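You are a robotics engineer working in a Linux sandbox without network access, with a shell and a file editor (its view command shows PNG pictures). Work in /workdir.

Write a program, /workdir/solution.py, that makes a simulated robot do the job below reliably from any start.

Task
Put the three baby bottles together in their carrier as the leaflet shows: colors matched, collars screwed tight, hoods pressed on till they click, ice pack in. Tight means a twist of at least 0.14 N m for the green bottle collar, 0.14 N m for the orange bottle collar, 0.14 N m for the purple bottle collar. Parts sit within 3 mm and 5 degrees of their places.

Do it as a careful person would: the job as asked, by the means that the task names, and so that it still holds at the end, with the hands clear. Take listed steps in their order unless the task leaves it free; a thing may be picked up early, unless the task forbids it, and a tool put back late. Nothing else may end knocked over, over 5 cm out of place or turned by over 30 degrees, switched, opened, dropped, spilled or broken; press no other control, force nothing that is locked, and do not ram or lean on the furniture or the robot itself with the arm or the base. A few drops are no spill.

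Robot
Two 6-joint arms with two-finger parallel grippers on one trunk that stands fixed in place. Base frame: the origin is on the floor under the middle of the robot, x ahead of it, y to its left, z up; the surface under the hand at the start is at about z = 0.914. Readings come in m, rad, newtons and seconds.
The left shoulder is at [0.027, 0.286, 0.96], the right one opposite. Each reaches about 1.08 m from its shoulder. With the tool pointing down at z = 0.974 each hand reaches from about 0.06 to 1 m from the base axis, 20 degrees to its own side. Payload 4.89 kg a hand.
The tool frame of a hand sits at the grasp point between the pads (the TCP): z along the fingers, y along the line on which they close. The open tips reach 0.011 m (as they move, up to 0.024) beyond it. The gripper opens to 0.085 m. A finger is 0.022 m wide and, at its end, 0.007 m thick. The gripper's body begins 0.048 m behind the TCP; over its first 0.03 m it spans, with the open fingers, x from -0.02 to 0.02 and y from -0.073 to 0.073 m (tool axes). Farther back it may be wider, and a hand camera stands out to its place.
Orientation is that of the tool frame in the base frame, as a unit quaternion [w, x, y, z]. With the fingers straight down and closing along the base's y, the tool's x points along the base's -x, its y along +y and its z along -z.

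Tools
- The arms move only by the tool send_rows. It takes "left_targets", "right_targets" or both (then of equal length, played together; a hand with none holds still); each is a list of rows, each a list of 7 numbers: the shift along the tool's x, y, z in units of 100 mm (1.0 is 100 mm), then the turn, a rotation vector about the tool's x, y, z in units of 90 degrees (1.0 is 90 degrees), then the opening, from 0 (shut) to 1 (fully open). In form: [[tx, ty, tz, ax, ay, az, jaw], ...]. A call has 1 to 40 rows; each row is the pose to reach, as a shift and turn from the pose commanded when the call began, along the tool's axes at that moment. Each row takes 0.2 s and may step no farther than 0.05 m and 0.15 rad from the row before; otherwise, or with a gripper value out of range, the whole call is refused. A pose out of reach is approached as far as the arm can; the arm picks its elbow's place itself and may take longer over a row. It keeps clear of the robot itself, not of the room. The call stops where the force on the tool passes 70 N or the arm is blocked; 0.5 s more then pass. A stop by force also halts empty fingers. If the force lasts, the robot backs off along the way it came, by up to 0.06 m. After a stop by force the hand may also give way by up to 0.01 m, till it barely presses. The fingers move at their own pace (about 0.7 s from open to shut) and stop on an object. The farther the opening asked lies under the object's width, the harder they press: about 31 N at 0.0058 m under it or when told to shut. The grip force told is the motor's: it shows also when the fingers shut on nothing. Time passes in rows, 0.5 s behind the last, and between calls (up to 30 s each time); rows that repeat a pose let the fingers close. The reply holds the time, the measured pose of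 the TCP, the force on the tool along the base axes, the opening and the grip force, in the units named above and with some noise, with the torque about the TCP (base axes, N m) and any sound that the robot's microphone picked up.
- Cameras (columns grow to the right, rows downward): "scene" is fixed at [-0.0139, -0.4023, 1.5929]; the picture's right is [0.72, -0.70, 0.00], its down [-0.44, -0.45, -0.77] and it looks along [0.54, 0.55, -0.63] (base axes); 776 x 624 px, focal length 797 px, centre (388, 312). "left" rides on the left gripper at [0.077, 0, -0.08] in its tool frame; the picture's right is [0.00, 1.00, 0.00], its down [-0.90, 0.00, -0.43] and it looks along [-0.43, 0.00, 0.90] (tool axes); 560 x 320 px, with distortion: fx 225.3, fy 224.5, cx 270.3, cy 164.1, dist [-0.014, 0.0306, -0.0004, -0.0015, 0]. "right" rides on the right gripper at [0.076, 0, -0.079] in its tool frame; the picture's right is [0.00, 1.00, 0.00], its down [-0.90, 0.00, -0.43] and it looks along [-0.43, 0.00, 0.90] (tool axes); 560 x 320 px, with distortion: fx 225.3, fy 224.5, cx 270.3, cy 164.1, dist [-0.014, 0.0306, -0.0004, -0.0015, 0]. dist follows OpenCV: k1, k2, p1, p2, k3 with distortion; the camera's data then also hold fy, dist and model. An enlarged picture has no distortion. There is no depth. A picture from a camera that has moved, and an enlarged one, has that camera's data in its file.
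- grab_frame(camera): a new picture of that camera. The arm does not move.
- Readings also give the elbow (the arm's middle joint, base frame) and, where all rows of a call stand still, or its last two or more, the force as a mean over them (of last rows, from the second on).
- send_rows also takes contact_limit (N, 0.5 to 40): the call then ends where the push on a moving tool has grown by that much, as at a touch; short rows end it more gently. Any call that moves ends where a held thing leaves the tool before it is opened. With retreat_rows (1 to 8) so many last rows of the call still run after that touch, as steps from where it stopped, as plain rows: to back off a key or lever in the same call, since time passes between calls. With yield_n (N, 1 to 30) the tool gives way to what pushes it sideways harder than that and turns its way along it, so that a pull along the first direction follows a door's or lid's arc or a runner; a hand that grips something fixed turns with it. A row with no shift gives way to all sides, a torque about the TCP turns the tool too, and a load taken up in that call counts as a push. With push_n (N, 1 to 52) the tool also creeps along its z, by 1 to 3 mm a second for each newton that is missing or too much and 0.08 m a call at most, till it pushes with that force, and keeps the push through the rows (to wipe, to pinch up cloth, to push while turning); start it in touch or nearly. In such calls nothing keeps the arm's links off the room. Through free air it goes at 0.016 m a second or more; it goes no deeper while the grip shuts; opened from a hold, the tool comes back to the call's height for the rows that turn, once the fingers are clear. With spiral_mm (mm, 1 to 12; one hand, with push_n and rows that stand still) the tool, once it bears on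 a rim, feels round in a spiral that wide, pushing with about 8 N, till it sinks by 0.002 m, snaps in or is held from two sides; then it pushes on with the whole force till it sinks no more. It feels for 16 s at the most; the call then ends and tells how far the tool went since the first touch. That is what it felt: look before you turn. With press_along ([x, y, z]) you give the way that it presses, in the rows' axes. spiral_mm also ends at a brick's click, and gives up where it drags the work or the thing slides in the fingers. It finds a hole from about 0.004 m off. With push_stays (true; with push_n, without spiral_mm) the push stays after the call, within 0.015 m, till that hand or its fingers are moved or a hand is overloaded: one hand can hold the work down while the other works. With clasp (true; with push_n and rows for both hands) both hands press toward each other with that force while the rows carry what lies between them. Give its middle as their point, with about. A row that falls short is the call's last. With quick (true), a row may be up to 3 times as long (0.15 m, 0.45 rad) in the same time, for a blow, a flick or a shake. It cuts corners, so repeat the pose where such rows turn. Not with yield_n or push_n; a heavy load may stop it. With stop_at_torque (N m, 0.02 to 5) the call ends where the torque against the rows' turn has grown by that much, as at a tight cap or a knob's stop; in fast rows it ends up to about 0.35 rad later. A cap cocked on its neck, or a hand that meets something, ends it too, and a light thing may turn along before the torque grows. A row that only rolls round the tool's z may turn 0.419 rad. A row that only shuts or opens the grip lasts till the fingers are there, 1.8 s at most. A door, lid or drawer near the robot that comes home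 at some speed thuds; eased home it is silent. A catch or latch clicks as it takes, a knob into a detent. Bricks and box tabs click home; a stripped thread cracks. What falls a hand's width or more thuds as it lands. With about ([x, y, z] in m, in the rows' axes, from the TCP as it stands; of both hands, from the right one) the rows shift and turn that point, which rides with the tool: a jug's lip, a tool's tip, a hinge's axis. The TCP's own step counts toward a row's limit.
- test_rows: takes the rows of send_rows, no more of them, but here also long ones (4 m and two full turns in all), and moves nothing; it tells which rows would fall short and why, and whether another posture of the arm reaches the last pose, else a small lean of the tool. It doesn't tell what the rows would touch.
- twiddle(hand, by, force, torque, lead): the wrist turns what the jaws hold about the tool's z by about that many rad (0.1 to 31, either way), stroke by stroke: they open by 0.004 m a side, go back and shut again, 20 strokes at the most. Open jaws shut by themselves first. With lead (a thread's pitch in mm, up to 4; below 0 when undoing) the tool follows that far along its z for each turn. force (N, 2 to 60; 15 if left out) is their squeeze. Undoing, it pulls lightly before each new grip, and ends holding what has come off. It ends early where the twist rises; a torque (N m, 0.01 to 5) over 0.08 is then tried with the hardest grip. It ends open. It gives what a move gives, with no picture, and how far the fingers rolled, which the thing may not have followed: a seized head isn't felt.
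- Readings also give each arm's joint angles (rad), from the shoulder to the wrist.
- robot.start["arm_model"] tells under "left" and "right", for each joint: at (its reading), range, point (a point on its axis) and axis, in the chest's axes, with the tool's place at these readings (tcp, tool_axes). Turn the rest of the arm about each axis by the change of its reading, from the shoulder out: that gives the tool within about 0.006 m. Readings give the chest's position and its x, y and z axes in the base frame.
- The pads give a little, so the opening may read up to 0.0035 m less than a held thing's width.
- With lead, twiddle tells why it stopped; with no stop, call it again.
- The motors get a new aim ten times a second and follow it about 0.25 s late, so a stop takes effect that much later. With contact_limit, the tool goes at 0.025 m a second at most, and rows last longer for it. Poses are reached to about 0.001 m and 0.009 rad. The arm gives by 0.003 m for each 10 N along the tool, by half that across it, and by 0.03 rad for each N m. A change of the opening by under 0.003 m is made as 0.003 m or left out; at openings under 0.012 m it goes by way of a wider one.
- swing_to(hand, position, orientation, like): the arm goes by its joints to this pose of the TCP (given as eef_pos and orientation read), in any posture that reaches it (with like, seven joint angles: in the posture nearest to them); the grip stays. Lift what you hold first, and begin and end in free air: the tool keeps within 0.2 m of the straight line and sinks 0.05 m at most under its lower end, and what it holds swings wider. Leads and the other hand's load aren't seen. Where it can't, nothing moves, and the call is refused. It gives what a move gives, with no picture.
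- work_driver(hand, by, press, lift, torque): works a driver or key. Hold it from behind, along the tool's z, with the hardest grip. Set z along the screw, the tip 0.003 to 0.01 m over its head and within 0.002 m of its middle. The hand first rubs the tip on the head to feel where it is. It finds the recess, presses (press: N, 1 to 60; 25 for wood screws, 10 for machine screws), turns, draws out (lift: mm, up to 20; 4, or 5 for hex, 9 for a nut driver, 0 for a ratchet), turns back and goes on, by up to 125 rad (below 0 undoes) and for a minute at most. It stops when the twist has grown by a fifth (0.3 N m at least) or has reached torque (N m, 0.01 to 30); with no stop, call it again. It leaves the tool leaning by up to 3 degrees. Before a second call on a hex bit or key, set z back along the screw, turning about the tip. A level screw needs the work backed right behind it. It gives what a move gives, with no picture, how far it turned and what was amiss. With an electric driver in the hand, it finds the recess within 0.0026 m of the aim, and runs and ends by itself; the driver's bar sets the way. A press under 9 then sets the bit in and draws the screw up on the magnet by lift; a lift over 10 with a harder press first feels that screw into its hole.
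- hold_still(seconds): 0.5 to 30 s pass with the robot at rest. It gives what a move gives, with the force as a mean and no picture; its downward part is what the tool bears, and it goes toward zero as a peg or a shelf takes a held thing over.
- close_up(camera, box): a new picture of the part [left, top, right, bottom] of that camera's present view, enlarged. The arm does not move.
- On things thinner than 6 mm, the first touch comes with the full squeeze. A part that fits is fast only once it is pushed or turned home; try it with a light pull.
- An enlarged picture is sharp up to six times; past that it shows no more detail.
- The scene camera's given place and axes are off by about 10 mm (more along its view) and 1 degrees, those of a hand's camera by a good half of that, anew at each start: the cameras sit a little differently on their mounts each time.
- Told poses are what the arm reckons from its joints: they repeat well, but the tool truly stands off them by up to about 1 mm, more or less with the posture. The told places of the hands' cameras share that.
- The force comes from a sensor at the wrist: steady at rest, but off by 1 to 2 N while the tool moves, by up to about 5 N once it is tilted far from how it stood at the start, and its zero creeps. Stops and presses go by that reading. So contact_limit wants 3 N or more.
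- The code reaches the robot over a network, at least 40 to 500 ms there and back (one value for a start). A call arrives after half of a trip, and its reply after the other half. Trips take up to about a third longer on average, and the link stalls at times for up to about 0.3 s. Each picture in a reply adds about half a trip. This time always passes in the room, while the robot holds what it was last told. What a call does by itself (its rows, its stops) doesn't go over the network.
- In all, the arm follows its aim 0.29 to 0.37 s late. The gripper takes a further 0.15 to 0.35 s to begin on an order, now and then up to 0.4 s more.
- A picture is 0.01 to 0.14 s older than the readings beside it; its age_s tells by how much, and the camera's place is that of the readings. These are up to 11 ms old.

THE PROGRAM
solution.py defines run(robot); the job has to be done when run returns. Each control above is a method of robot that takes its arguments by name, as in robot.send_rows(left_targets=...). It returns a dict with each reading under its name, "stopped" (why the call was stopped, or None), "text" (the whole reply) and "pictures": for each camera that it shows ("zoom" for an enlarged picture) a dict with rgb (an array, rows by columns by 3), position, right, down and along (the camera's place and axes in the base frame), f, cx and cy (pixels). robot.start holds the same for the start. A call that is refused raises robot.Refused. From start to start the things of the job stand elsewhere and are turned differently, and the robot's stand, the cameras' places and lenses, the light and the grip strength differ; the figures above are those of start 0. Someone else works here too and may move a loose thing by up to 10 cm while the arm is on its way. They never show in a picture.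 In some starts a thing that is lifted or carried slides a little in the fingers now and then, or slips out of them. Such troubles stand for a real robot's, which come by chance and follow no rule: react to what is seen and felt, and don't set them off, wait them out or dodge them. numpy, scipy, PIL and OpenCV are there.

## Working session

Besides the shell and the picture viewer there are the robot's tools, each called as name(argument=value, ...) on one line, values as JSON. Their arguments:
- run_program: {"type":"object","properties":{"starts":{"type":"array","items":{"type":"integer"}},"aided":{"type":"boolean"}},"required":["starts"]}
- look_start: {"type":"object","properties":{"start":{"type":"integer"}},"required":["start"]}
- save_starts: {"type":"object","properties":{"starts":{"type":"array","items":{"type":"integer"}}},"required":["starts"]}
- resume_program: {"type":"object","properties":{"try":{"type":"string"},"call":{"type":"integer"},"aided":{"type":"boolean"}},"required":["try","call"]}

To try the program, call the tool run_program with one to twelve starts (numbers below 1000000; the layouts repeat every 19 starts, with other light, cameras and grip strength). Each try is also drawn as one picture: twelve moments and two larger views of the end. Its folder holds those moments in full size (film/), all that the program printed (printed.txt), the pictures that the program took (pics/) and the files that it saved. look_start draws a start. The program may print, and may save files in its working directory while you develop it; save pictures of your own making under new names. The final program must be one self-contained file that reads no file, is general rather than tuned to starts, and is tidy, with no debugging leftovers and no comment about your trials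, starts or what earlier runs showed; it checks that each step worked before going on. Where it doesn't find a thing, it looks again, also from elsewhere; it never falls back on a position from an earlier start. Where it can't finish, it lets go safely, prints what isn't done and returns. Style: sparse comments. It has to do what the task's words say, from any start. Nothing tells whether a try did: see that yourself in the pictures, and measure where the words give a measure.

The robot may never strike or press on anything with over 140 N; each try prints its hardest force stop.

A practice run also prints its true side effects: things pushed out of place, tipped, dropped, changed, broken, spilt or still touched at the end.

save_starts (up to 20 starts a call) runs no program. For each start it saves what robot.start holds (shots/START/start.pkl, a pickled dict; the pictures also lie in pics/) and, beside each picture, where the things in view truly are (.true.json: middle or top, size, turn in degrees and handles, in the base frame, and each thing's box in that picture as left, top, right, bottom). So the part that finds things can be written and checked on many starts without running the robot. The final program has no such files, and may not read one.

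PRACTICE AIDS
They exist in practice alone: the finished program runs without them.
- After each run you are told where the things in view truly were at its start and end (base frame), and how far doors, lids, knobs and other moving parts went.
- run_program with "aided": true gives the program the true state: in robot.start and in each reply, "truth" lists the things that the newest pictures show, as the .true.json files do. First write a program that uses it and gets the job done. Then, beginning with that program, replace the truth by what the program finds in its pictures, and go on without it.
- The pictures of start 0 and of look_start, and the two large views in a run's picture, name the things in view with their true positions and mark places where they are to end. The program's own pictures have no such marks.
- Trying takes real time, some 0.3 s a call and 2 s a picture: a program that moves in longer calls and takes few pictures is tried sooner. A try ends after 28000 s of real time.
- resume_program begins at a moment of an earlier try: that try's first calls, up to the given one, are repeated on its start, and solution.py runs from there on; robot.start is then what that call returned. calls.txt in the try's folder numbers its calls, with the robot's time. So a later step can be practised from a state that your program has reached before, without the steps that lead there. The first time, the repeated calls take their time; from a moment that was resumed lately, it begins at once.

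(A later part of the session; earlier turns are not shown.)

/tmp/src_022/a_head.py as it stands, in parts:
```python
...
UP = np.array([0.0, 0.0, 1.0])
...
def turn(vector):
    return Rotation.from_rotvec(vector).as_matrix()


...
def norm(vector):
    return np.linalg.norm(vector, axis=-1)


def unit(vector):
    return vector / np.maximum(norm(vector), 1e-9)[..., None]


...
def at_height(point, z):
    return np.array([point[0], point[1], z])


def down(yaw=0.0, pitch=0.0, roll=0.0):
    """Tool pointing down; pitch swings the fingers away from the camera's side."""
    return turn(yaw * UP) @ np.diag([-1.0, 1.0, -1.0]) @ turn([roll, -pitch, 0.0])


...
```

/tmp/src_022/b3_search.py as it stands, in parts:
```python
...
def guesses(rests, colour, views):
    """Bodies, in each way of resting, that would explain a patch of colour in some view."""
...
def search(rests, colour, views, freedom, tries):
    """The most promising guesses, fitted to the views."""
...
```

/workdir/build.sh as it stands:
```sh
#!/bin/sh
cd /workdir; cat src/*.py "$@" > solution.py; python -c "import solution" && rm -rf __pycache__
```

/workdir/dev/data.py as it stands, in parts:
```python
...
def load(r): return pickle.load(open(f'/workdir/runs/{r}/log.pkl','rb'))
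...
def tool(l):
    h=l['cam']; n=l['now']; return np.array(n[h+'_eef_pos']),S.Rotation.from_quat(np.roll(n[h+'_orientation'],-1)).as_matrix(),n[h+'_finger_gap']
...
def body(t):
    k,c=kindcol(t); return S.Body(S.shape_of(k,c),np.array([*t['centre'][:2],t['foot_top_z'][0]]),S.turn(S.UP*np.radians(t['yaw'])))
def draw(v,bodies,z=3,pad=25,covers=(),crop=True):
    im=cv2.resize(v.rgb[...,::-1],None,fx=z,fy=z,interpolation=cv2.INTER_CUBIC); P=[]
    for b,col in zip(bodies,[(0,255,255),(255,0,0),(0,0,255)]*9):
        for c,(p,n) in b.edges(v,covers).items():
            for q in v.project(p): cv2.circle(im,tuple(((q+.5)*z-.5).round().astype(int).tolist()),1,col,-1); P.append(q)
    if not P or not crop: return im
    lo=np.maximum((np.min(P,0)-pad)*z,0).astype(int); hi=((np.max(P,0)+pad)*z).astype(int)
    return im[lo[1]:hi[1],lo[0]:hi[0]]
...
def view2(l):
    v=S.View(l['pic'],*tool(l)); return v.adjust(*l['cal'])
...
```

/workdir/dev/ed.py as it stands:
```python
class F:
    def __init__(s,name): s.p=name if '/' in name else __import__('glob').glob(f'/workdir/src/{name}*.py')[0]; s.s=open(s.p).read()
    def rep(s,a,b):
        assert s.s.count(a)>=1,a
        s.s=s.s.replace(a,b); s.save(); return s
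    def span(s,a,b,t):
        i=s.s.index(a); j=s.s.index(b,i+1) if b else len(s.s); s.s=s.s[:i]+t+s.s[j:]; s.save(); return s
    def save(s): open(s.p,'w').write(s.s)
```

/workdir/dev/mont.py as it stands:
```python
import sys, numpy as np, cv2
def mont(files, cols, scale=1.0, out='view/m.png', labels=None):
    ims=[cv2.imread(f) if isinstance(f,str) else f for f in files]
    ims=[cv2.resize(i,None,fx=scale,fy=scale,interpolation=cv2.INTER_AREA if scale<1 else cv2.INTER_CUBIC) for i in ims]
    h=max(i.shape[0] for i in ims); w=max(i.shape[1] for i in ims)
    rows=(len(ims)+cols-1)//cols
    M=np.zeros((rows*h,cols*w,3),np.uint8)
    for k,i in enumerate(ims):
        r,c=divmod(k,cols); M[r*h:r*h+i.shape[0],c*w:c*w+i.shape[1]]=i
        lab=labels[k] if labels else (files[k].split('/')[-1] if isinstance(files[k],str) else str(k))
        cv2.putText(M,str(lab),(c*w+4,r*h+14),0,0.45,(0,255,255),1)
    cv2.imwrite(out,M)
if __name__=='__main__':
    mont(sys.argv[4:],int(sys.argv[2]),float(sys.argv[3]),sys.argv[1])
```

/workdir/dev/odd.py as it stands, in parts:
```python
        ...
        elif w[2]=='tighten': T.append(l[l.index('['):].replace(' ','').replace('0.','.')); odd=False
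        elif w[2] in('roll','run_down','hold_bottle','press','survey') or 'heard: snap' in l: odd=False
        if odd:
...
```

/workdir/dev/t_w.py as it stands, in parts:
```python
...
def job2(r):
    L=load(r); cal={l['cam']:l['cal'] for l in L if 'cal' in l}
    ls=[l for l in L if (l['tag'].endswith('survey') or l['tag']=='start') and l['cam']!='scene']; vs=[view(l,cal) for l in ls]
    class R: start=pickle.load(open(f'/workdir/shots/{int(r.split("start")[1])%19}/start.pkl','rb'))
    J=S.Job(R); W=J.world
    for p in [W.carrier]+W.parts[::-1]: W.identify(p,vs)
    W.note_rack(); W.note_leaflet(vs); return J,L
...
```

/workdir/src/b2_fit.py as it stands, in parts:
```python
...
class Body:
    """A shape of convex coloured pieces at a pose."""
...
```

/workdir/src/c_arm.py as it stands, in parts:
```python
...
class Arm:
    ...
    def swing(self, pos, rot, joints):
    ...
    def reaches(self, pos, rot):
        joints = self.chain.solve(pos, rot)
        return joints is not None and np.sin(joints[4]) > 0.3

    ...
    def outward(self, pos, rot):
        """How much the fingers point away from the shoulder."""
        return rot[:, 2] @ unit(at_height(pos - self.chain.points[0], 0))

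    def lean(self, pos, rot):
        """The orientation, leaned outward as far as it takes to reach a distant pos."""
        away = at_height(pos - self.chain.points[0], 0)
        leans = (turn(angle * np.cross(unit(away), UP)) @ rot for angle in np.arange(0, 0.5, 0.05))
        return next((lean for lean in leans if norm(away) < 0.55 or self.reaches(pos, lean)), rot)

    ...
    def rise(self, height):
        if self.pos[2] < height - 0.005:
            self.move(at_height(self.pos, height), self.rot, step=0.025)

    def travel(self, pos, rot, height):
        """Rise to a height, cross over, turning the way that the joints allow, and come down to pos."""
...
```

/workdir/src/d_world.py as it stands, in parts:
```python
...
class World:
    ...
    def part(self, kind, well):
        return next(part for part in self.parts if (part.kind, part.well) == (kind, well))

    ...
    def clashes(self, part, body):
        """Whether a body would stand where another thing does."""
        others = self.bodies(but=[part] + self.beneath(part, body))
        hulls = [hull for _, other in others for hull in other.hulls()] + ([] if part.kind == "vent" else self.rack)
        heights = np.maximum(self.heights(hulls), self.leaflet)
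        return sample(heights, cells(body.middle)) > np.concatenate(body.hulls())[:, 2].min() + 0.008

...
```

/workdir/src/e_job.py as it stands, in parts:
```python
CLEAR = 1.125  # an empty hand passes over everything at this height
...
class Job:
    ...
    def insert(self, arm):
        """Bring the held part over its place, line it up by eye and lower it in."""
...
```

```bash
cd /workdir; grep -v " test " runs/023_start82/trace.txt | sed -n 16,75p | cut -c1-190
```

```text
 147.8 #83 lower short 25.6 yaw -0.78 F [-0.6 -0.5  0.5]
 149.2 #84 lower short 25.5 yaw -0.78 F [-0.1 -0.3  0.9]
 155.0 #85    ! send_rows rows<insert<install stopped in row 3 (left hand): it sank and bears again, or is held from two sides; the commanded pose is now the measured one ['the left tool wen
 156.4 #86 lower short -0.1 yaw -0.79 F [0.  0.3 1. ]
 162.6 #90 confirm orange bottle err [-0.4 -0.6  0.3] true tilt 0
 172.1 #95 follow purple bottle shift 0.6 0.55 err [-0.5 -1.1  0.3] true tilt 0
 181.7 #100 follow purple bottle shift 0.0 0.52 err [-0.5 -1.1  0.3] true tilt 0
 184.6 #101 take purple bottle left gap 0.0517 41.1 yaw 0.00 lean 0
 187.1 #102    ! send_rows rows<go<move stopped in row 6 (left hand): the held thing left the tool; the commanded pose is now the measured one ['heard: thud']
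 214.1 #119 identify purple bottle True [404.4 278.2 940.1] tilt 90 score 0.80 err [-0.6  0.2  0.1] true tilt 90
 227.0 #122 follow purple bottle shift 0.0 0.80 err [-0.6  0.2  0.1] true tilt 90
 235.8 #126 follow purple bottle shift 0.0 0.80 err [-0.6  0.2  0.1] true tilt 90
 238.6 #127 take purple bottle left gap 0.0512 41.5 yaw 0.63 lean 45
 241.2 #128    ! send_rows rows<go<move stopped in row 8 (left hand): the held thing left the tool; the commanded pose is now the measured one ['heard: thud']
 243.6 #129    ! hold_still let_go<install<<module> None ['heard: thud']
 269.2 #145 identify purple bottle True [556.2 132.3 976.1] tilt 90 score 0.21 err [ 221.2 -208.7  950.1] true tilt 90
 285.0 #151 follow purple bottle shift 0.0 0.21 err [ 221.2 -208.7  950.1] true tilt 90
 291.0 #153 follow purple bottle shift 0.0 0.21 err [ 221.2 -208.7  950.1] true tilt 90
 326.3 #171 identify purple bottle True [565.8  86.2 940.1] tilt 90 score 0.20 err [ 230.8 -254.8  914.1] true tilt 90
 338.1 #174 follow purple bottle shift 0.0 0.20 err [ 230.8 -254.8  914.1] true tilt 90
 370.0 #190 identify purple bottle True [565.5  86.8 940.1] tilt 90 score 0.20 err [ 230.5 -254.2  914.1] true tilt 90
 382.2 #193 follow purple bottle shift 0.0 0.20 err [ 230.5 -254.2  914.1] true tilt 90
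 412.2 #209 identify purple bottle True [565.3  87.6 940.1] tilt 90 score 0.20 err [ 230.3 -253.4  914.1] true tilt 90
 424.7 #212 follow purple bottle shift 0.0 0.20 err [ 230.3 -253.4  914.1] true tilt 90
 454.8 #228 identify purple bottle True [565.4  87.  940.1] tilt 90 score 0.21 err [ 230.4 -254.   914.1] true tilt 90
 467.5 #231 follow purple bottle shift 0.0 0.21 err [ 230.4 -254.   914.1] true tilt 90
 497.4 #247 identify purple bottle True [563.1  98.  940.1] tilt 90 score 0.20 err [ 228.1 -243.   914.1] true tilt 90
 510.1 #250 follow purple bottle shift 0.0 0.20 err [ 228.1 -243.   914.1] true tilt 90
 539.9 #266 identify purple bottle True [563.3  96.2 940.1] tilt 90 score 0.20 err [ 228.3 -244.8  914.1] true tilt 90
 552.3 #269 follow purple bottle shift 0.0 0.20 err [ 228.3 -244.8  914.1] true tilt 90
 560.4 #273    TROUBLE in take the purple bottle could not be gripped
 582.5 #285 identify purple bottle True [565.7  86.7 940.1] tilt 90 score 0.20 err [ 230.7 -254.3  914.1] true tilt 90
 595.0 #288 follow purple bottle shift 0.0 0.20 err [ 230.7 -254.3  914.1] true tilt 90
 623.6 #303 identify purple bottle True [563.8  95.4 940.1] tilt 90 score 0.20 err [ 228.8 -245.6  914.1] true tilt 90
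 636.0 #306 follow purple bottle shift 0.0 0.20 err [ 228.8 -245.6  914.1] true tilt 90
 666.0 #322 identify purple bottle True [563.4  97.5 940.1] tilt 90 score 0.20 err [ 228.4 -243.5  914.1] true tilt 90
 678.8 #325 follow purple bottle shift 0.0 0.20 err [ 228.4 -243.5  914.1] true tilt 90
 709.0 #341 identify purple bottle True [565.6  86.6 940.1] tilt 90 score 0.19 err [ 230.6 -254.4  914.1] true tilt 90
 721.3 #344 follow purple bottle shift 0.0 0.19 err [ 230.6 -254.4  914.1] true tilt 90
 748.5 #358 identify purple bottle True [565.3  82.3 940.1] tilt 90 score 0.21 err [ 230.3 -258.7  914.1] true tilt 90
 759.9 #363 follow purple bottle shift None 0.21 err [ 230.3 -258.7  914.1] true tilt 90
 781.2 #375 identify purple bottle True [568.6  96.5 969.2] tilt 180 score 0.21 err [ 233.6 -244.5  943.2] true tilt 90
 800.3 #384 follow purple bottle shift 0.0 0.21 err [ 233.6 -244.5  943.2] true tilt 90
 837.6 #403 identify purple bottle True [565.6  81.9 940.1] tilt 90 score 0.21 err [ 230.6 -259.1  914.1] true tilt 90
 849.6 #408 follow purple bottle shift 0.0 0.21 err [ 230.6 -259.1  914.1] true tilt 90
 855.6 #410    TROUBLE in take the purple bottle could not be gripped
 858.0 #412    ! send_rows rows<go<move None ['right hand out of reach, approached as far as the arm can: row 5 (row 5: joint 3 at its end (1 is at the shoulder); short by 0.011 m and 0.0 ra
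 860.0 #413    TROUBLE in take the hand fell short
 862.4 #415    ! send_rows rows<go<move None ['right hand out of reach, approached as far as the arm can: row 5 (row 5: joint 3 at its end (1 is at the shoulder); short by 0.013 m and 0.0 ra
 864.4 #416    TROUBLE in take the hand fell short
 866.9 #418    ! send_rows rows<go<move None ['right hand out of reach, approached as far as the arm can: row 5 (row 5: joint 3 at its end (1 is at the shoulder); short by 0.011 m and 0.0 ra
 868.8 #419    TROUBLE in take the hand fell short
 871.3 #421    ! send_rows rows<go<move None ['right hand out of reach, approached as far as the arm can: row 5 (row 5: joint 3 at its end (1 is at the shoulder); short by 0.013 m and 0.0 ra
 873.3 #422    TROUBLE in take the hand fell short
 875.8 #424    ! send_rows rows<go<move None ['right hand out of reach, approached as far as the arm can: row 5 (row 5: joint 3 at its end (1 is at the shoulder); short by 0.013 m and 0.0 ra
 877.8 #425    TROUBLE in take the hand fell short
 880.1 #427    ! send_rows rows<go<move None ['right hand out of reach, approached as far as the arm can: row 5 (row 5: joint 3 at its end (1 is at the shoulder); short by 0.013 m and 0.0 ra
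 882.1 #428    TROUBLE in take the hand fell short
 884.5 #430    ! send_rows rows<go<move None ['right hand out of reach, approached as far as the arm can: row 5 (row 5: joint 3 at its end (1 is at the shoulder); short by 0.013 m and 0.0 ra
 886.4 #431    TROUBLE in take the hand fell short
```

View /workdir/runs/023_start82/film.png

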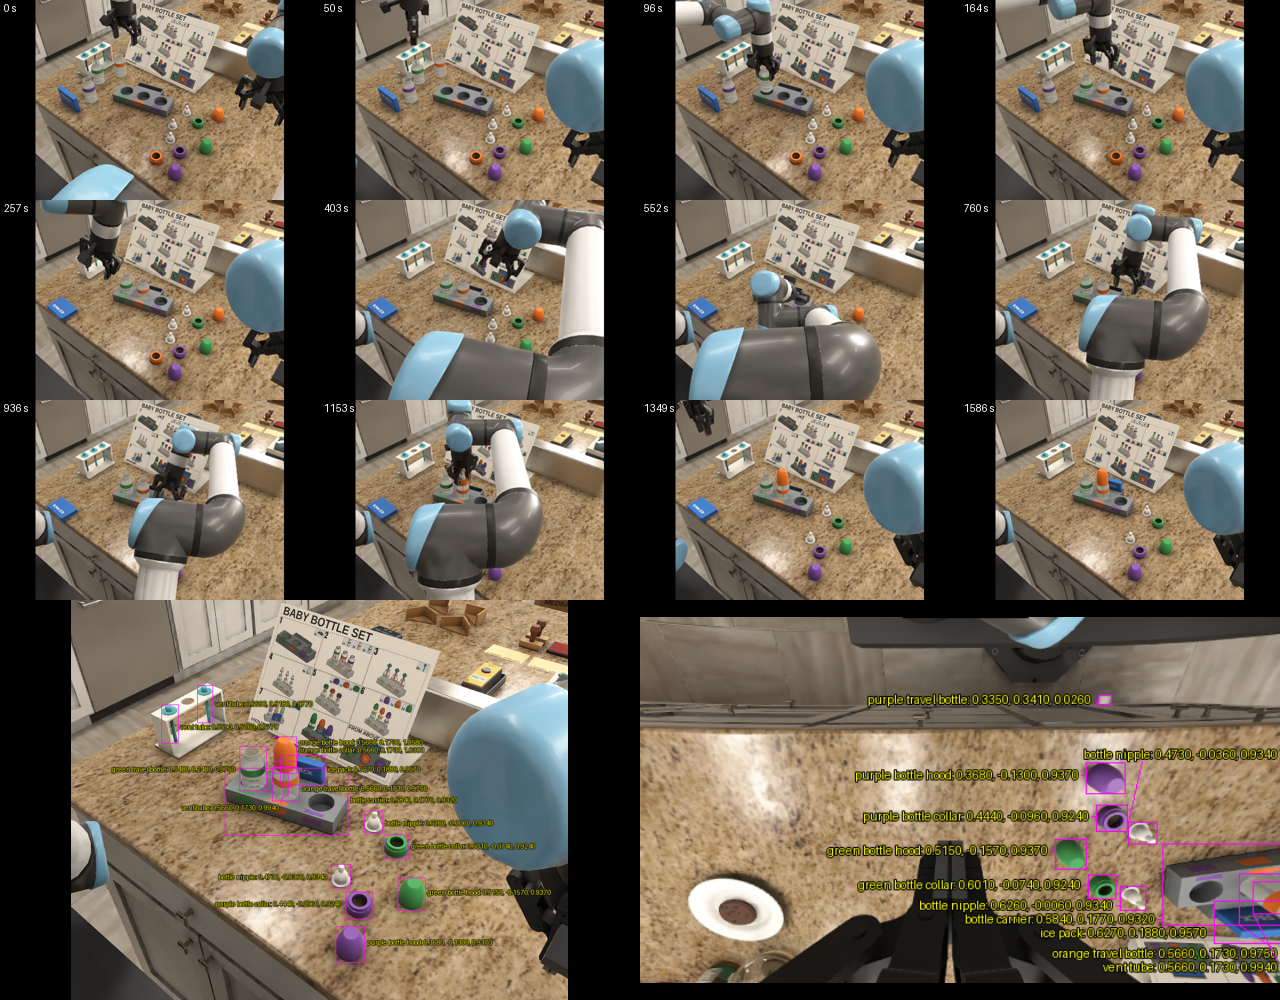

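```bash
cd /workdir && grep -h "identify .* bottle True" runs/01[5-9]*/trace.txt runs/02*/trace.txt | sed 's/ \+/ /g' | awk '{for(i=1;i<=NF;i++){if($i=="tilt"&&!t)t=$(i+1); if($i=="score")s=$(i+1)}; e=$0; sub(/.*err/,"",e); print "tilt",t,s,e; t=""}' | sort -k3,3n | awk '$3>0.215' | head -30; grep -h " survey " runs/01[7-9]*/trace.txt runs/02*/trace.txt | grep -o "b0\.[0-9]*" | sort | uniq -c | head -8; python - <<'E'
import sys; sys.path.insert(0,'dev')
from data import *
L=load('023_start82')
l=[l for l in L if l['n']==408][0]; print(tool(l), l['now']['right_joint angles'])
E
grep -n "#41[0-3] " runs/023_start82/trace.txt | cut -c1-400
```

```text
tilt 90 0.22  [ 120.8 -538.8 950.1] true tilt 90
tilt 90 0.22  [ 451.2 -386.1 950.1] true tilt 90
tilt 0 0.25  [ 0.7 -1.1 0.3] true tilt 0
tilt 90 0.28  [ 462. -356.2 914.1] true tilt 90
tilt 0 0.30  [-0.7 0.4 0.3] true tilt 0
tilt 0 0.32  [0. 0.5 0.3] true tilt 0
tilt 0 0.34  [-0.2 -0.5 0.3] true tilt 0
tilt 0 0.39  [-0.2 0.6 0.3] true tilt 0
tilt 0 0.43  [0.6 0.9 0.3] true tilt 0
tilt 0 0.46  [-0.8 0. 0.3] true tilt 0
tilt 180 0.48  [0.7 2. 0.2] true tilt 180
tilt 0 0.52  [ 1.3 -3.1 0.3] true tilt 0
tilt 0 0.53  [-0. -0.7 0.3] true tilt 0
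tilt 0 0.54  [-0.2 -0.6 0.3] true tilt 0
tilt 0 0.54  [0.3 1. 0.3] true tilt 0
tilt 0 0.59  [ 0.4 -0.3 0.3] true tilt 0
tilt 90 0.63  [-0.1 -1.4 0.1] true tilt 90
tilt 90 0.63  [-0.4 -1.2 0.1] true tilt 90
tilt 90 0.63  [0. 1. 1.1] true tilt 90
tilt 90 0.64  [-0.4 -1.1 0.1] true tilt 90
tilt 90 0.64  [-0.4 -1.1 0.1] true tilt 90
tilt 90 0.64  [-0.4 -1.2 0.1] true tilt 90
tilt 90 0.64  [-0.5 -1.1 0.1] true tilt 90
tilt 90 0.64  [-0.5 -1.2 0.1] true tilt 90
tilt 90 0.64  [-0.6 -1.1 0.1] true tilt 90
tilt 90 0.64  [-0.6 -1.1 0.1] true tilt 90
tilt 90 0.65  [ 1.9 -1.5 0.1] true tilt 90
tilt 90 0.65  [-0.3 -1.1 0.1] true tilt 90
tilt 90 0.65  [-0.3 -1.2 0.1] true tilt 90
tilt 90 0.65  [-0.4 -1. 0.1] true tilt 90
      1 b0.19
      1 b0.20
      1 b0.25
      1 b0.27
      1 b0.31
      2 b0.34
      2 b0.36
      2 b0.37
62: 855.6 #410    TROUBLE in take the purple bottle could not be gripped
63: 858.0 #412    ! send_rows rows<go<move None ['right hand out of reach, approached as far as the arm can: row 5 (row 5: joint 3 at its end (1 is at the shoulder); short by 0.011 m and 0.0 rad)']
64: 860.0 #413    TROUBLE in take the hand fell shortTraceback (most recent call last):
  File "<stdin>", line 4, in <module>
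IndexError: list index out of range
```

```bash
cd /workdir && python - <<'E'
import cv2,numpy as np
ims=[cv2.imread(f'runs/023_start{s}/film.png')[600:] for s in (87,89)]
cv2.imwrite('/tmp/a.png',np.vstack(ims))
E
```

```text
(no output)
```

View /tmp/a.png

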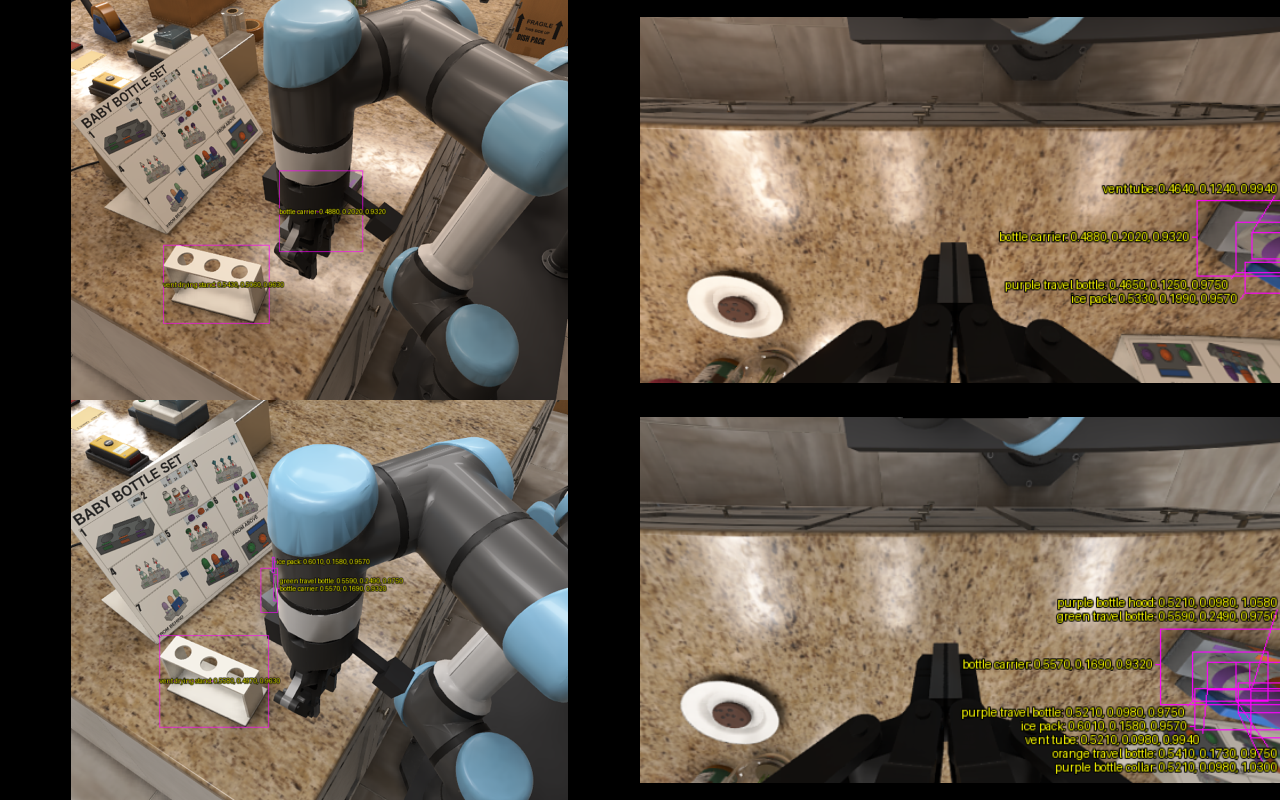

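```bash
cd /workdir && grep "confirm purple\|press purple\|tighten purple" runs/023_start87/trace.txt | cut -c1-140; python - <<'E'
import sys; sys.path.insert(0,'dev')
from data import *
L=load('023_start82')
l=[l for l in L if l['n']<=410][-1]; print(l['n'],tool(l), l['now']['right_joint angles'])
l=[l for l in L if l['n']>410][0]; print(l['n'],l['cam'],l['now']['right_eef_pos'],l['now']['right_joint angles'])
E
sed -n 15,40p dev/fake.py
```

```text
 221.0 #117 confirm purple bottle err [ 1.5 -1.5  0.3] true tilt 0
 365.6 #197 confirm purple vent err [ 2.7 -0.7  0.6] true tilt 0
 519.1 #278 confirm purple nipple err [ 0.4 -2.2  0.3] true tilt 0
 860.7 #423 confirm purple collar err [ 1.5 -1.2 -0.8] true tilt 0
1105.3 #526 tighten purple collar [0.14, 0.14, 0.15, 0.16, 0.18, 0.17, 0.19, 0.21, 0.22]
1312.6 #625 confirm purple hood 
1323.6 #630 press purple hood
403 (array([0.53, 0.16, 1.19]), array([[-0.98,  0.2 , -0.03],
       [ 0.2 ,  0.98, -0.08],
       [ 0.01, -0.08, -1.  ]]), 0.0752) [0.721, 0.782, 0.0, 0.319, 1.033, 1.613, 0.925]
485 left [0.3017, -0.3802, 1.2497] [-0.415, -0.609, 0.0, 1.695, 1.091, 1.571, -0.422]
    J=job(r); W=J.world; out=[]; t0=time.time()
    for p in W.parts:
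        arm,g=next(((a,g) for a in J.arms_for(p,p.body.pos) if (g:=J.plan_grip(a,p))),(None,None))
        if g is None: out.append(f'{p}:NONE'); continue
        pos,rot,o,w=g; pose(J,arm,pos,rot,w); arm.opening=w-.006; arm.part=p; arm.held=p.body.within(pos,rot); p.lost=True; seat=W.seat(p)
        way=J.plan_seat(arm,seat); p2,r2=arm.held.frame_for(way.carried(seat.pos,seat.rot)); p.placed=True
        out.append(f"{p.kind[0]}{arm.side[0]}{np.degrees(S.yaw_of(rot)):.0f}{'*' if rot[2,2]>-.999 else ''}/{np.degrees(S.wrap(S.yaw_of(r2)-S.yaw_of(J.facing()))):.0f}"); arm.held=None
    print(r,round(time.time()-t0),*out)
```

```bash
cd /workdir && sed -i "s/elif w\[2\] in('roll',/elif w[2] in('test','roll',/" dev/odd.py && python dev/odd.py 023 14 2>&1 | sed '/023_start82/,/tq/d' | cut -c1-165
```

```text
== 023_start12
  270.7 #178 take purple vent left gap 0.0152 24.1 yaw 0.00 lean 1
  1083.5 #605 ! send_rows rows<go<move stopped in row 5 (right hand): the held thing left the tool []
  1107.6 #622 identify purple hood True [ 564.1 -166.7 934.9] tilt 112 score 0.89
  1126.5 #628 take purple hood right gap 0.0416 19.6 yaw 0.25 lean 42
  1130.2 #631 mh [ 4.6 -0.6 6.6] pitch 70.0 0.44 <purple hood
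  1139.3 #636 mh [ 5.6 -0.6 6.6] pitch 70.0 0.35 <purple hood
  1147.1 #640 set_down [ 550.6 -68.3 1005.4] lean 70
  1170.9 #655 identify purple hood True [550.2 -59.4 937.2] tilt 0 score 0.90
  1192.2 #664 ! send_rows rows<go<move stopped in row 8 (right hand): the held thing left the tool ['heard: thud']
  1216.2 #681 identify purple hood True [604.9 -9.5 937.2] tilt 180 score 0.69
  1235.8 #687 take purple hood right gap 0.0408 18.4 yaw -0.00 lean 45
  1239.5 #690 mh [ 3. -1.5 10.2] pitch 135.0 0.53 <purple hood
  1251.2 #698 mh [-0.1 -0.9 13.6] pitch 135.0 0.80 <purple hood
  1259.1 #702 set_down [ 605.5 -9.1 1013.3] lean 45
  tq [.11,.13,.14,.14,.17,.17,.17,.18,.19,.21,.22] [.14,.14,.16,.16,.15,.16,.2,.21,.05,.05,.05,.24,.04,.04,.05,.26] [.12,.13,.16,.14,.16,.18,.19,.2,.21]
== 023_start38
  963.7 #523 follow green hood shift None 0.91 err [ 22.3 -50.1 0.1] tt 0
  985.2 #538 identify green hood True [ 491.5 -125.4 937.2] tilt 0 score 0.86 err [-0.5 -0.4 0.1] tt 0
  1075.6 #586 ! send_rows rows<go<move stopped in row 8 (right hand): the held thing left the tool ['heard: thud']
  1098.0 #600 identify orange hood True [611.4 -29.2 934.9] tilt 112 score 0.90 err [ 0.4 -0.2 -0.1] tt 112
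  1120.4 #612 take orange hood right gap 0.0408 16.4 yaw -1.02 lean 12
  1124.2 #615 mh [7.3 0.3 9.8] pitch 100.0 0.37 err [0.3 1.6 0.8] tt 110 <orange hood
  1131.2 #620 mh [ 7.5 -0. 9.8] pitch 100.0 0.35 err [-0.5 -0. 1.5] tt 88 <orange hood
  1139.1 #624 set_down [ 558.7 -29.9 1016.2] lean 10
  1160.3 #639 identify orange hood True [541.4 -31.4 934.9] tilt 112 score 0.91 err [-0.6 -0.4 -0.1] tt 112
  1179.8 #645 take orange hood right gap 0.0413 16.4 yaw -0.00 lean 42
  1183.5 #648 mh [4.4 0.1 6.6] pitch 70.0 0.32 err [-0.7 -0. 0.1] tt 110 <orange hood
  1192.3 #653 mh [ 7.1 -0.4 4.9] pitch 63.0 0.66 err [ 1.3 -2.1 4. ] tt 2 <orange hood
  1196.3 #655 lower short 5.4 yaw -1.49 F [ 1. -0.1 1.8] <orange hood
  1200.0 #657 set_down [ 434.6 23.4 1009.1] lean 63
  tq [.17,.18,.2,.21] [.14,.16,.17,.18,.19,.2,.22] [.14,.14,.15,.16,.17,.18,.18,.2,.2]
== 023_start47
  158.4 #96 ! send_rows rows<go<move stopped in row 6 (left hand): the held thing left the tool []
  182.6 #113 identify purple bottle True [331.3 -83.1 976.1] tilt 90 score 0.20 err [ -42.7 -335.1 7.1] tt 0
  196.5 #119 follow purple bottle shift None 0.20 err [ -42.7 -335.1 7.1] tt 0
  217.8 #134 identify purple bottle True [374.4 252.2 969.2] tilt 0 score 0.75 err [0.4 0.2 0.3] tt 0
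  245.2 #147 ! send_rows rows<go<move stopped in row 5 (left hand): the held thing left the tool []
  269.5 #164 identify purple bottle True [335.1 -84.1 976.1] tilt 90 score 0.21 err [ -37.9 -336.1 7.1] tt 0
  283.3 #170 follow purple bottle shift None 0.21 err [ -37.9 -336.1 7.1] tt 0
  304.9 #185 identify purple bottle True [373.7 251.7 969.2] tilt 0 score 0.74 err [ 0.7 -0.3 0.3] tt 0
  334.1 #202 mh [ 2.5 0.6 21. ] pitch -0.0 0.47 err [-4. -1. 5.1] tt 1 <purple bottle
  336.3 #204 mh [ 2.2 0.8 21. ] pitch 0.0 0.45 err [-3.7 -0.4 4.3] tt 0 <purple bottle
  341.9 #208 lower short 30.9 yaw 0.79 F [-0.8 -0.6 1.3] <purple bottle
  343.2 #209 lower short 30.8 yaw 0.78 F [-0.5 -0.8 1. ] <purple bottle
  349.4 #210 ! send_rows rows<insert<install stopped in row 3 (left hand): it sank and bears again, or is held from two sides ['the left tool went since the first to
  350.6 #211 lower short 4.6 yaw 0.79 F [-0.5 -0.1 1.2] <purple bottle
  tq [.15,.17,.02,.05,.1,.03,.04,.04,.04,.05,.04,.03,.04,.04,.04,.24] [.15,.16,.17,.19,.19,.2,.21] [.03,.05,.01,.03,.03,.03,.03,.03,.02,.01,.02,.03,.03,.03,.05,.04,.
== 023_start5
  632.3 #407 ! send_rows rows<go<move stopped in row 5 (right hand): the held thing left the tool ['heard: thud']
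  652.2 #421 identify purple collar False False False
  671.3 #436 identify purple collar True [523.7 67.1 972.5] tilt 90 score 0.59 err [0.7 1.1 0.5] tt 86
  688.5 #442 take purple collar right gap 0.0436 24.8 yaw 1.41 lean 45
  691.5 #445 mh [-7.1 0.6 13.6] pitch 45.0 0.83 err [-0.3 2. 1.1] tt 86 <purple collar
  703.6 #453 mh [-6.3 0. 13.6] pitch 45.0 0.79 err [ 0.1 -0.6 -1.1] tt 4 <purple collar
  710.7 #457 set_down [ 547.7 -34.9 1009.1] lean 45
  735.1 #475 identify purple collar True [550.7 -29.8 924.2] tilt 0 score 0.86 err [0.7 0.2 0.2] tt 0
  758.5 #488 mh [ 1.5 0.2 12.2] pitch 0.0 0.45 err [-2.1 0. 5.5] tt 1 <purple collar
  760.6 #491 mh [ 2.2 0.9 12.2] pitch -0.0 0.40 err [-2.8 -0.6 4.5] tt 0 <purple collar
  761.9 #493 mh [ 1.8 0.5 12.2] pitch -0.0 0.41 err [-2.6 -0.8 4.8] tt 0 <purple collar
  768.6 #497 lower short 10.5 yaw 0.00 F [-0.5 -0.4 1.3] <purple collar
  769.9 #498 lower short 9.9 yaw -0.01 F [ 0. 0. -0.1] <purple collar
  787.4 #499 ! send_rows rows<insert<install None ['the right tool went since the first touch: [-0.0001, -0.0034, -0.0035]']
  tq [.12,.16,.15,.03,.02,.03,.05,.03,.02,.04,.04,.02,.04,.04,.04,.04,.15,.31] [.12,.12,.13,.13,.14,.16,.18,.18,.18,.22] [.14,.16,.18,.19,.19,.19,.19,.21]
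== 023_start66
  129.5 #82 lower short 3.2 yaw -0.79 F [-0.1 -0.3 0.4] <orange bottle
  157.1 #100 mh [ 2.6 -0.1 20.8] pitch -0.0 0.17 err [-2.1 0.3 8.2] tt 0 <purple bottle
  160.9 #106 mh [ 2.7 -1.2 20.8] pitch -0.0 0.39 err [-1.7 1.3 8.5] tt 0 <purple bottle
  163.0 #108 mh [ 2.5 -0.9 20.8] pitch 0.0 0.37 err [-1.6 1.3 8.5] tt 0 <purple bottle
  168.4 #112 lower short 34.8 yaw -0.79 F [ 0.4 0.1 -0.8] <purple bottle
  171.1 #113 lower short 8.6 yaw -0.78 F [0.4 0. 1.2] <purple bottle
  188.7 #114 ! send_rows rows<insert<install None ['the left tool went since the first touch: [0.0002, 0.0002, -0.0019]']
  189.9 #115 lower short 6.7 yaw -0.78 F [-0.1 0.4 0.4] <purple bottle
  235.8 #146 confirm green vent err [ 0.9 -4. 0.6] tt 0
  324.8 #205 follow green nipple shift None 0.74 err [-73.6 -40.2 0.3] tt 0
  351.9 #221 identify green nipple True [523.7 -3.5 934.3] tilt 0 score 0.87 err [ 1.7 -0.5 0.3] tt 0
  529.3 #330 confirm green collar err [ 1. -3.9 -0.8] tt 0
  1060.8 #593 take orange hood right gap 0.042 18.0 yaw -0.00 lean 1
  tq [.04,.11,.04,.04,.06,.2,.21] [.15,.18,.19,.2,.2,.21,.23] [.05,.01,.15,.15,.18,.18,.18,.19,.21,.22]
== 023_start71
  894.9 #520 take green hood right gap 0.042 20.4 yaw -0.00 lean 1
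  909.8 #532 lower short 3.5 yaw -0.00 F [ 0.3 -0.3 -0.6] <green hood
  tq [.15,.16,.17,.18,.2,.2] [.15,.15,.16,.18,.18,.19,.2] [.13,.15,.15,.16,.17,.18,.18,.21]
== 023_start74
  524.5 #342 ! send_rows rows<go<move stopped in row 8 (right hand): the held thing left the tool ['heard: thud']
  546.3 #359 identify orange collar True [ 402.4 -113.4 924.2] tilt 0 score 0.82 err [ 0.4 -0.4 0.2] tt 0
  tq [.18,.19,.2,.2,.23] [.11,.12,.13,.14,.16,.17,.17,.18,.19,.2] [.21,.21]
== 023_start80
  441.2 #298 lower short 4.9 yaw -0.00 F [ 0.6 -0.4 1.2] <green collar
  442.5 #299 lower short 4.2 yaw -0.00 F [ 0.8 -0.1 -0.3] <green collar
  459.9 #300 ! send_rows rows<insert<install None ['the right tool went since the first touch: [-0.0003, -0.0005, -0.0004]']
  461.1 #301 lower short 3.1 yaw 0.01 F [0.2 0. 1.3] <green collar
  1009.0 #578 ! send_rows rows<go<move stopped in row 6 (right hand): the held thing left the tool ['heard: thud']
  1031.8 #595 identify orange hood True [643.3 -87.8 937.2] tilt 0 score 0.91 err [ 1.3 -0.8 0.1] tt 0
  1149.9 #668 take ice pack left gap 0.0202 31.5 yaw -1.52 lean 1
  tq [.13,.15,.16,.16,.17,.18,.22] [.13,.13,.13,.14,.17,.18,.12,.2,.22] [.11,.17,.19,.19,.21]
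== 023_start87
  242.9 #128 take green vent left gap 0.0148 25.0 yaw -0.00 lean 1
  1138.6 #539 take green hood right gap 0.042 21.0 yaw 0.00 lean 1
  1158.9 #551 lower short 3.3 yaw -0.00 F [ 0.1 0.7 -0.3] <green hood
  tq [.17,.19,.2,.21,.22] [.17,.16,.17,.19,.18,.18,.19,.22,.23] [.14,.14,.15,.16,.18,.17,.19,.21,.22]
== 023_start88
  87.2 #57 lower short 25.7 yaw 0.00 F [-0.5 0.5 0.3] <green bottle
  88.3 #58 lower short 25.6 yaw 0.00 F [-1.3 -0.1 -0.1] <green bottle
  98.0 #59 ! send_rows rows<insert<install stopped in row 3 (left hand): it sank and bears again, or is held from two sides ['the left tool went since the first touc
  132.6 #88 lower short 25.2 yaw -0.79 F [-1. 0. 0.3] <orange bottle
  133.8 #89 lower short 25.3 yaw -0.78 F [ 0.4 -2.2 1. ] <orange bottle
  143.2 #90 ! send_rows rows<insert<install stopped in row 3 (left hand): it sank and bears again, or is held from two sides ['the left tool went since the first tou
  547.4 #361 lower short 5.5 yaw -0.00 F [0.1 0.3 0.2] <orange collar
  tq [.09,.1,.11,.12,.13,.13,.16,.16,.17,.19,.17,.2,.21] [.15,.16,.18,.18,.19,.21] [.08,.09,.12,.11,.09,.13,.13,.14,.16,.17,.18,.17,.01,.02,.23]
== 023_start89
  158.3 #83 lower short 25.3 yaw 0.78 F [0.5 0.4 1.1] <orange bottle
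  159.9 #84 lower short 25.2 yaw 0.78 F [0.3 0. 0.7] <orange bottle
  169.8 #85 ! send_rows rows<insert<install stopped in row 3 (left hand): it sank and bears again, or is held from two sides ['the left tool went since the first tou
  395.8 #210 ! send_rows rows<go<move stopped in row 8 (left hand): the held thing left the tool ['heard: thud']
  431.6 #228 identify green nipple True [557.5 26.8 934.3] tilt 0 score 0.86 err [ 0.5 -0.2 0.3] tt 0
  472.2 #247 mh [-2.4 -0.7 7.6] pitch -0.0 0.32 err [ 0.1 4.3 -0.6] tt 0 <green nipple
  779.6 #396 lower short 5.4 yaw 0.00 F [ 0.4 -0.4 1.1] <orange collar
  781.2 #397 lower short 4.6 yaw 0.00 F [0.3 0. 1.1] <orange collar
  798.9 #398 ! send_rows rows<insert<install None ['the right tool went since the first touch: [-0.0018, 0.0005, -0.0044]']
  1361.1 #652 lower short 3.2 yaw 0.00 F [ 0.1 -0.3 0.2] <purple hood
  tq [.11,.07,.13,.14,.15,.16,.18,.19,.2] [.07,.09,.1,.1,.12,.12,.13,.14,.16,.16,.18,.18,.21] [.14,.14,.14,.16,.17,.18,.19,.2]
```

```bash
cd /workdir && cat dev/t_w.py; cat > dev/t_a.py <<'E'
import sys; sys.path.insert(0,'dev')
from t_w import *
J,L=job2('023_start47'); W=J.world
for w in ('green','orange'): W.part('bottle',w).placed=True
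p=W.part('bottle','purple'); p.lost=True; p.handled=True
ls=[l for l in L if 96<l['n']<=113]; V=[view2(l) for l in ls]
print([l['n'] for l in ls], p.body.middle)
rests=p.rests(True); rests+=[S.Body(r.shape,r.pos+(S.CARRIER_TOP-S.TABLE)*S.UP,r.rot) for r in rests]
B=S.search(rests,'purple',V,p.freedom,40)
for b in sorted(B,key=lambda b:-b.score)[:6]: print(b.middle*1e3,round(np.degrees(b.tilt)),round(b.score,2),W.clashes(p,b))
G=sorted(S.guesses(rests,'purple',V),key=lambda b:-b.score)
print(len(G),[(i,round(g.score,2)) for i,g in enumerate(G) if g.tilt<.1 and np.linalg.norm(g.middle-[.374,.252,.969])<.02])
mont([draw(v,[p.body],z=1,crop=False) for v in V],3,.8,out='/tmp/a.png')
E
python dev/t_a.py
```

```text
from fake import *
def job2(r):
    L=load(r); cal={l['cam']:l['cal'] for l in L if 'cal' in l}
    ls=[l for l in L if (l['tag'].endswith('survey') or l['tag']=='start') and l['cam']!='scene']; vs=[view(l,cal) for l in ls]
    class R: start=pickle.load(open(f'/workdir/shots/{int(r.split("start")[1])%19}/start.pkl','rb'))
    J=S.Job(R); W=J.world
    for p in [W.carrier]+W.parts[::-1]: W.identify(p,vs)
    W.note_rack(); W.note_leaflet(vs); return J,L
if __name__=='__main__':
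    J,L=job2('017_start47'); W=J.world
    for p in W.parts[:13]: p.placed=True
    P=W.part('hood','orange'); P.lost=True; vs=[view2(l) for l in L if 533<l['n']<=550]; print(W.identify(P,vs,True))
    cr=W.crowding([P]); pts=np.concatenate([S.hand_points(g) for g in (.062,.043)])
    for c,pos,rot,w in P.grips(): print(round(c,2),pos*1e3,rot[:,2],rot[:,0],cr(pos+pts@rot.T),[a.reaches(pos,rot) for a in (J.left,J.right)],J.right.reaches(pos,rot) and cr(J.right.links(pos,rot)))
    cv2.imwrite('/tmp/a.png',np.hstack([draw(v,[P.body],z=1,crop=False) for v in vs[:3]]))
[101, 103, 105, 111, 113] [0.37 0.25 0.97]
[ 361.79 -118.8   940.1 ] 90 0.24 True
[ 331.74 -136.    940.1 ] 90 0.24 True
[462.2  112.34 940.1 ] 90 0.24 True
[461.11 113.61 940.1 ] 90 0.22 True
[464.28 113.94 969.25] 180 0.22 True
[ 336.49 -121.1   940.1 ] 90 0.21 True
396 [(124, 0.16)]
```

View /tmp/a.png

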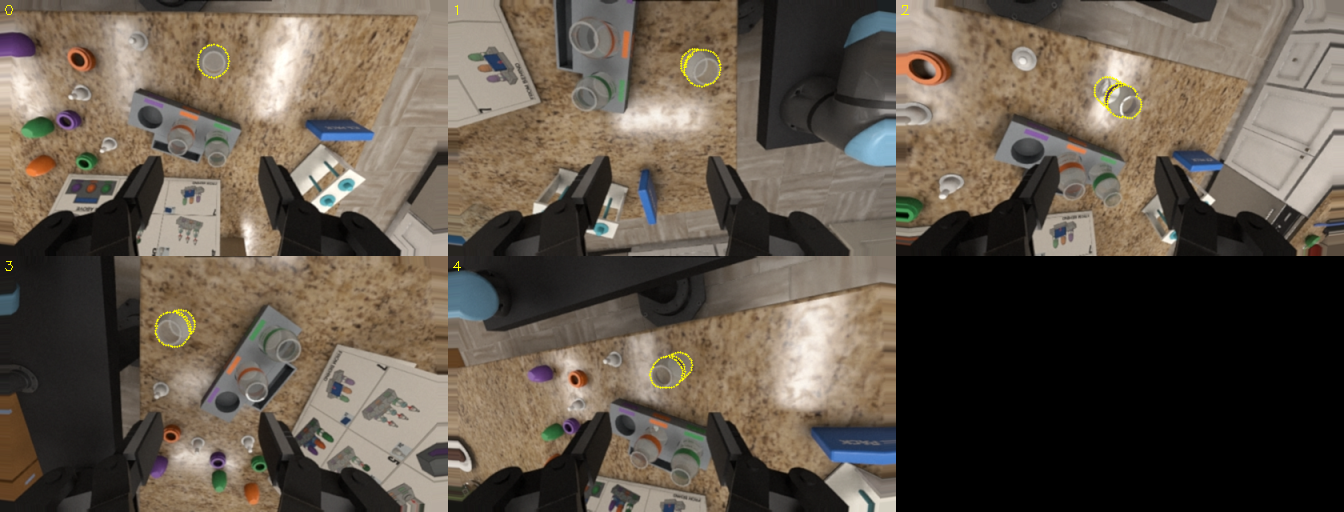

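```bash
cd /workdir && python - <<'E'
import sys; sys.path.insert(0,'dev')
from ed import F
F('d_').rep('''            if body.score > part.spec.trust and (part is self.carrier or not self.clashes(part, body)):
''','''            plain = body.score > max(part.spec.trust, 0.33 * (body.tilt > 1))
            if plain and (part is self.carrier or not self.clashes(part, body)):
''')
c=F('c_')
c.rep('np.arange(0, 0.5, 0.05))','np.arange(0, 1.3, 0.05))')
c.rep('''        self.travel(spot, down(), spot[2])
''','''        try:
            self.travel(spot, down(), spot[2])
        except Trouble:
            self.rise(CLEAR + 0.05)
            self.swing(spot, down(), self.chain.home)
''')
F('e_').rep('CLEAR = 1.125  # an empty hand passes over everything at this height\n','')
F('a_').rep('TABLE = 0.914\n','TABLE = 0.914\nCLEAR = 1.125  # an empty hand passes over everything at this height\n')
E
cat > dev/t_b.py <<'E'
import sys; sys.path.insert(0,'dev')
from t_w import *
J,L=job2('023_start82'); a=J.right
for tilt in (0,.4,.78):
  for z in (1.125,1.175,1.25):
    pos=np.array([.565,.08,z]); away=S.unit(S.at_height(pos-a.chain.points[0],0))
    rot=S.turn(-tilt*np.cross(away,S.UP))@S.down(0.5); r=a.lean(pos,rot)
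    print(tilt,z,round(a.outward(pos,rot),2),round(a.outward(pos,r),2),a.reaches(pos,r))
E
python dev/t_b.py; grep -n "lean(" src/*.py
```

```text
0 1.125 0.0 0.0 True
0 1.175 0.0 0.0 True
0 1.25 0.0 0.0 True
0.4 1.125 -0.39 -0.34 True
0.4 1.175 -0.39 -0.2 True
0.4 1.25 -0.39 0.0 True
0.78 1.125 -0.7 -0.32 True
0.78 1.175 -0.7 -0.23 True
0.78 1.25 -0.7 -0.03 True
src/c_arm.py:136:        return not self.feel(pos, self.lean(pos, rot)) or self.pos[2] < pos[2] + 0.002
src/c_arm.py:178:    def lean(self, pos, rot):
src/c_arm.py:186:        if not self.go(pos, self.lean(pos, rot), step, rest):
src/c_arm.py:203:        first, last = self.joints, self.chain.solve(over, self.lean(over, rot))
src/e_job.py:189:            arm.settle(pos + HOVER, arm.lean(pos + HOVER, rot))
src/e_job.py:216:            arm.feel(pos + 0.012 * UP, arm.lean(pos + 0.012 * UP, rot))
src/e_job.py:291:            arm.settle(over, arm.lean(over, rot))
```

```bash
cd /workdir && python - <<'E'
import sys; sys.path.insert(0,'dev')
from ed import F
F('c_').rep('''        leans = (turn(angle * np.cross(unit(away), UP)) @ rot for angle in np.arange(0, 1.3, 0.05))
''','''        angles = np.arange(0, 0.5 + max(0, -self.outward(pos, rot)), 0.05)
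        leans = (turn(angle * np.cross(unit(away), UP)) @ rot for angle in angles)
''')
e=F('e_')
e.rep('''            self.rig.clicked = False
            short =''','''            short =''')
e.rep('''        part.lost, part.placed = part.lost or part.placed, False
''','''        part.lost, part.placed = part.lost or part.placed, False
        self.rig.clicked = False
''')
e.rep('''        except Trouble as trouble:
            print(f"Stopped: {trouble}")''','''        except Exception as trouble:  # whatever went wrong, the hands still let go and draw back
            print(f"Stopped: {trouble!r}")''')
E
python dev/t_b.py | tail -3; ./build.sh dev/wrap.py; cp -r src /tmp/src_024
```

```text
0.78 1.125 -0.7 -0.32 True
0.78 1.175 -0.7 -0.23 True
0.78 1.25 -0.7 -0.03 True
```

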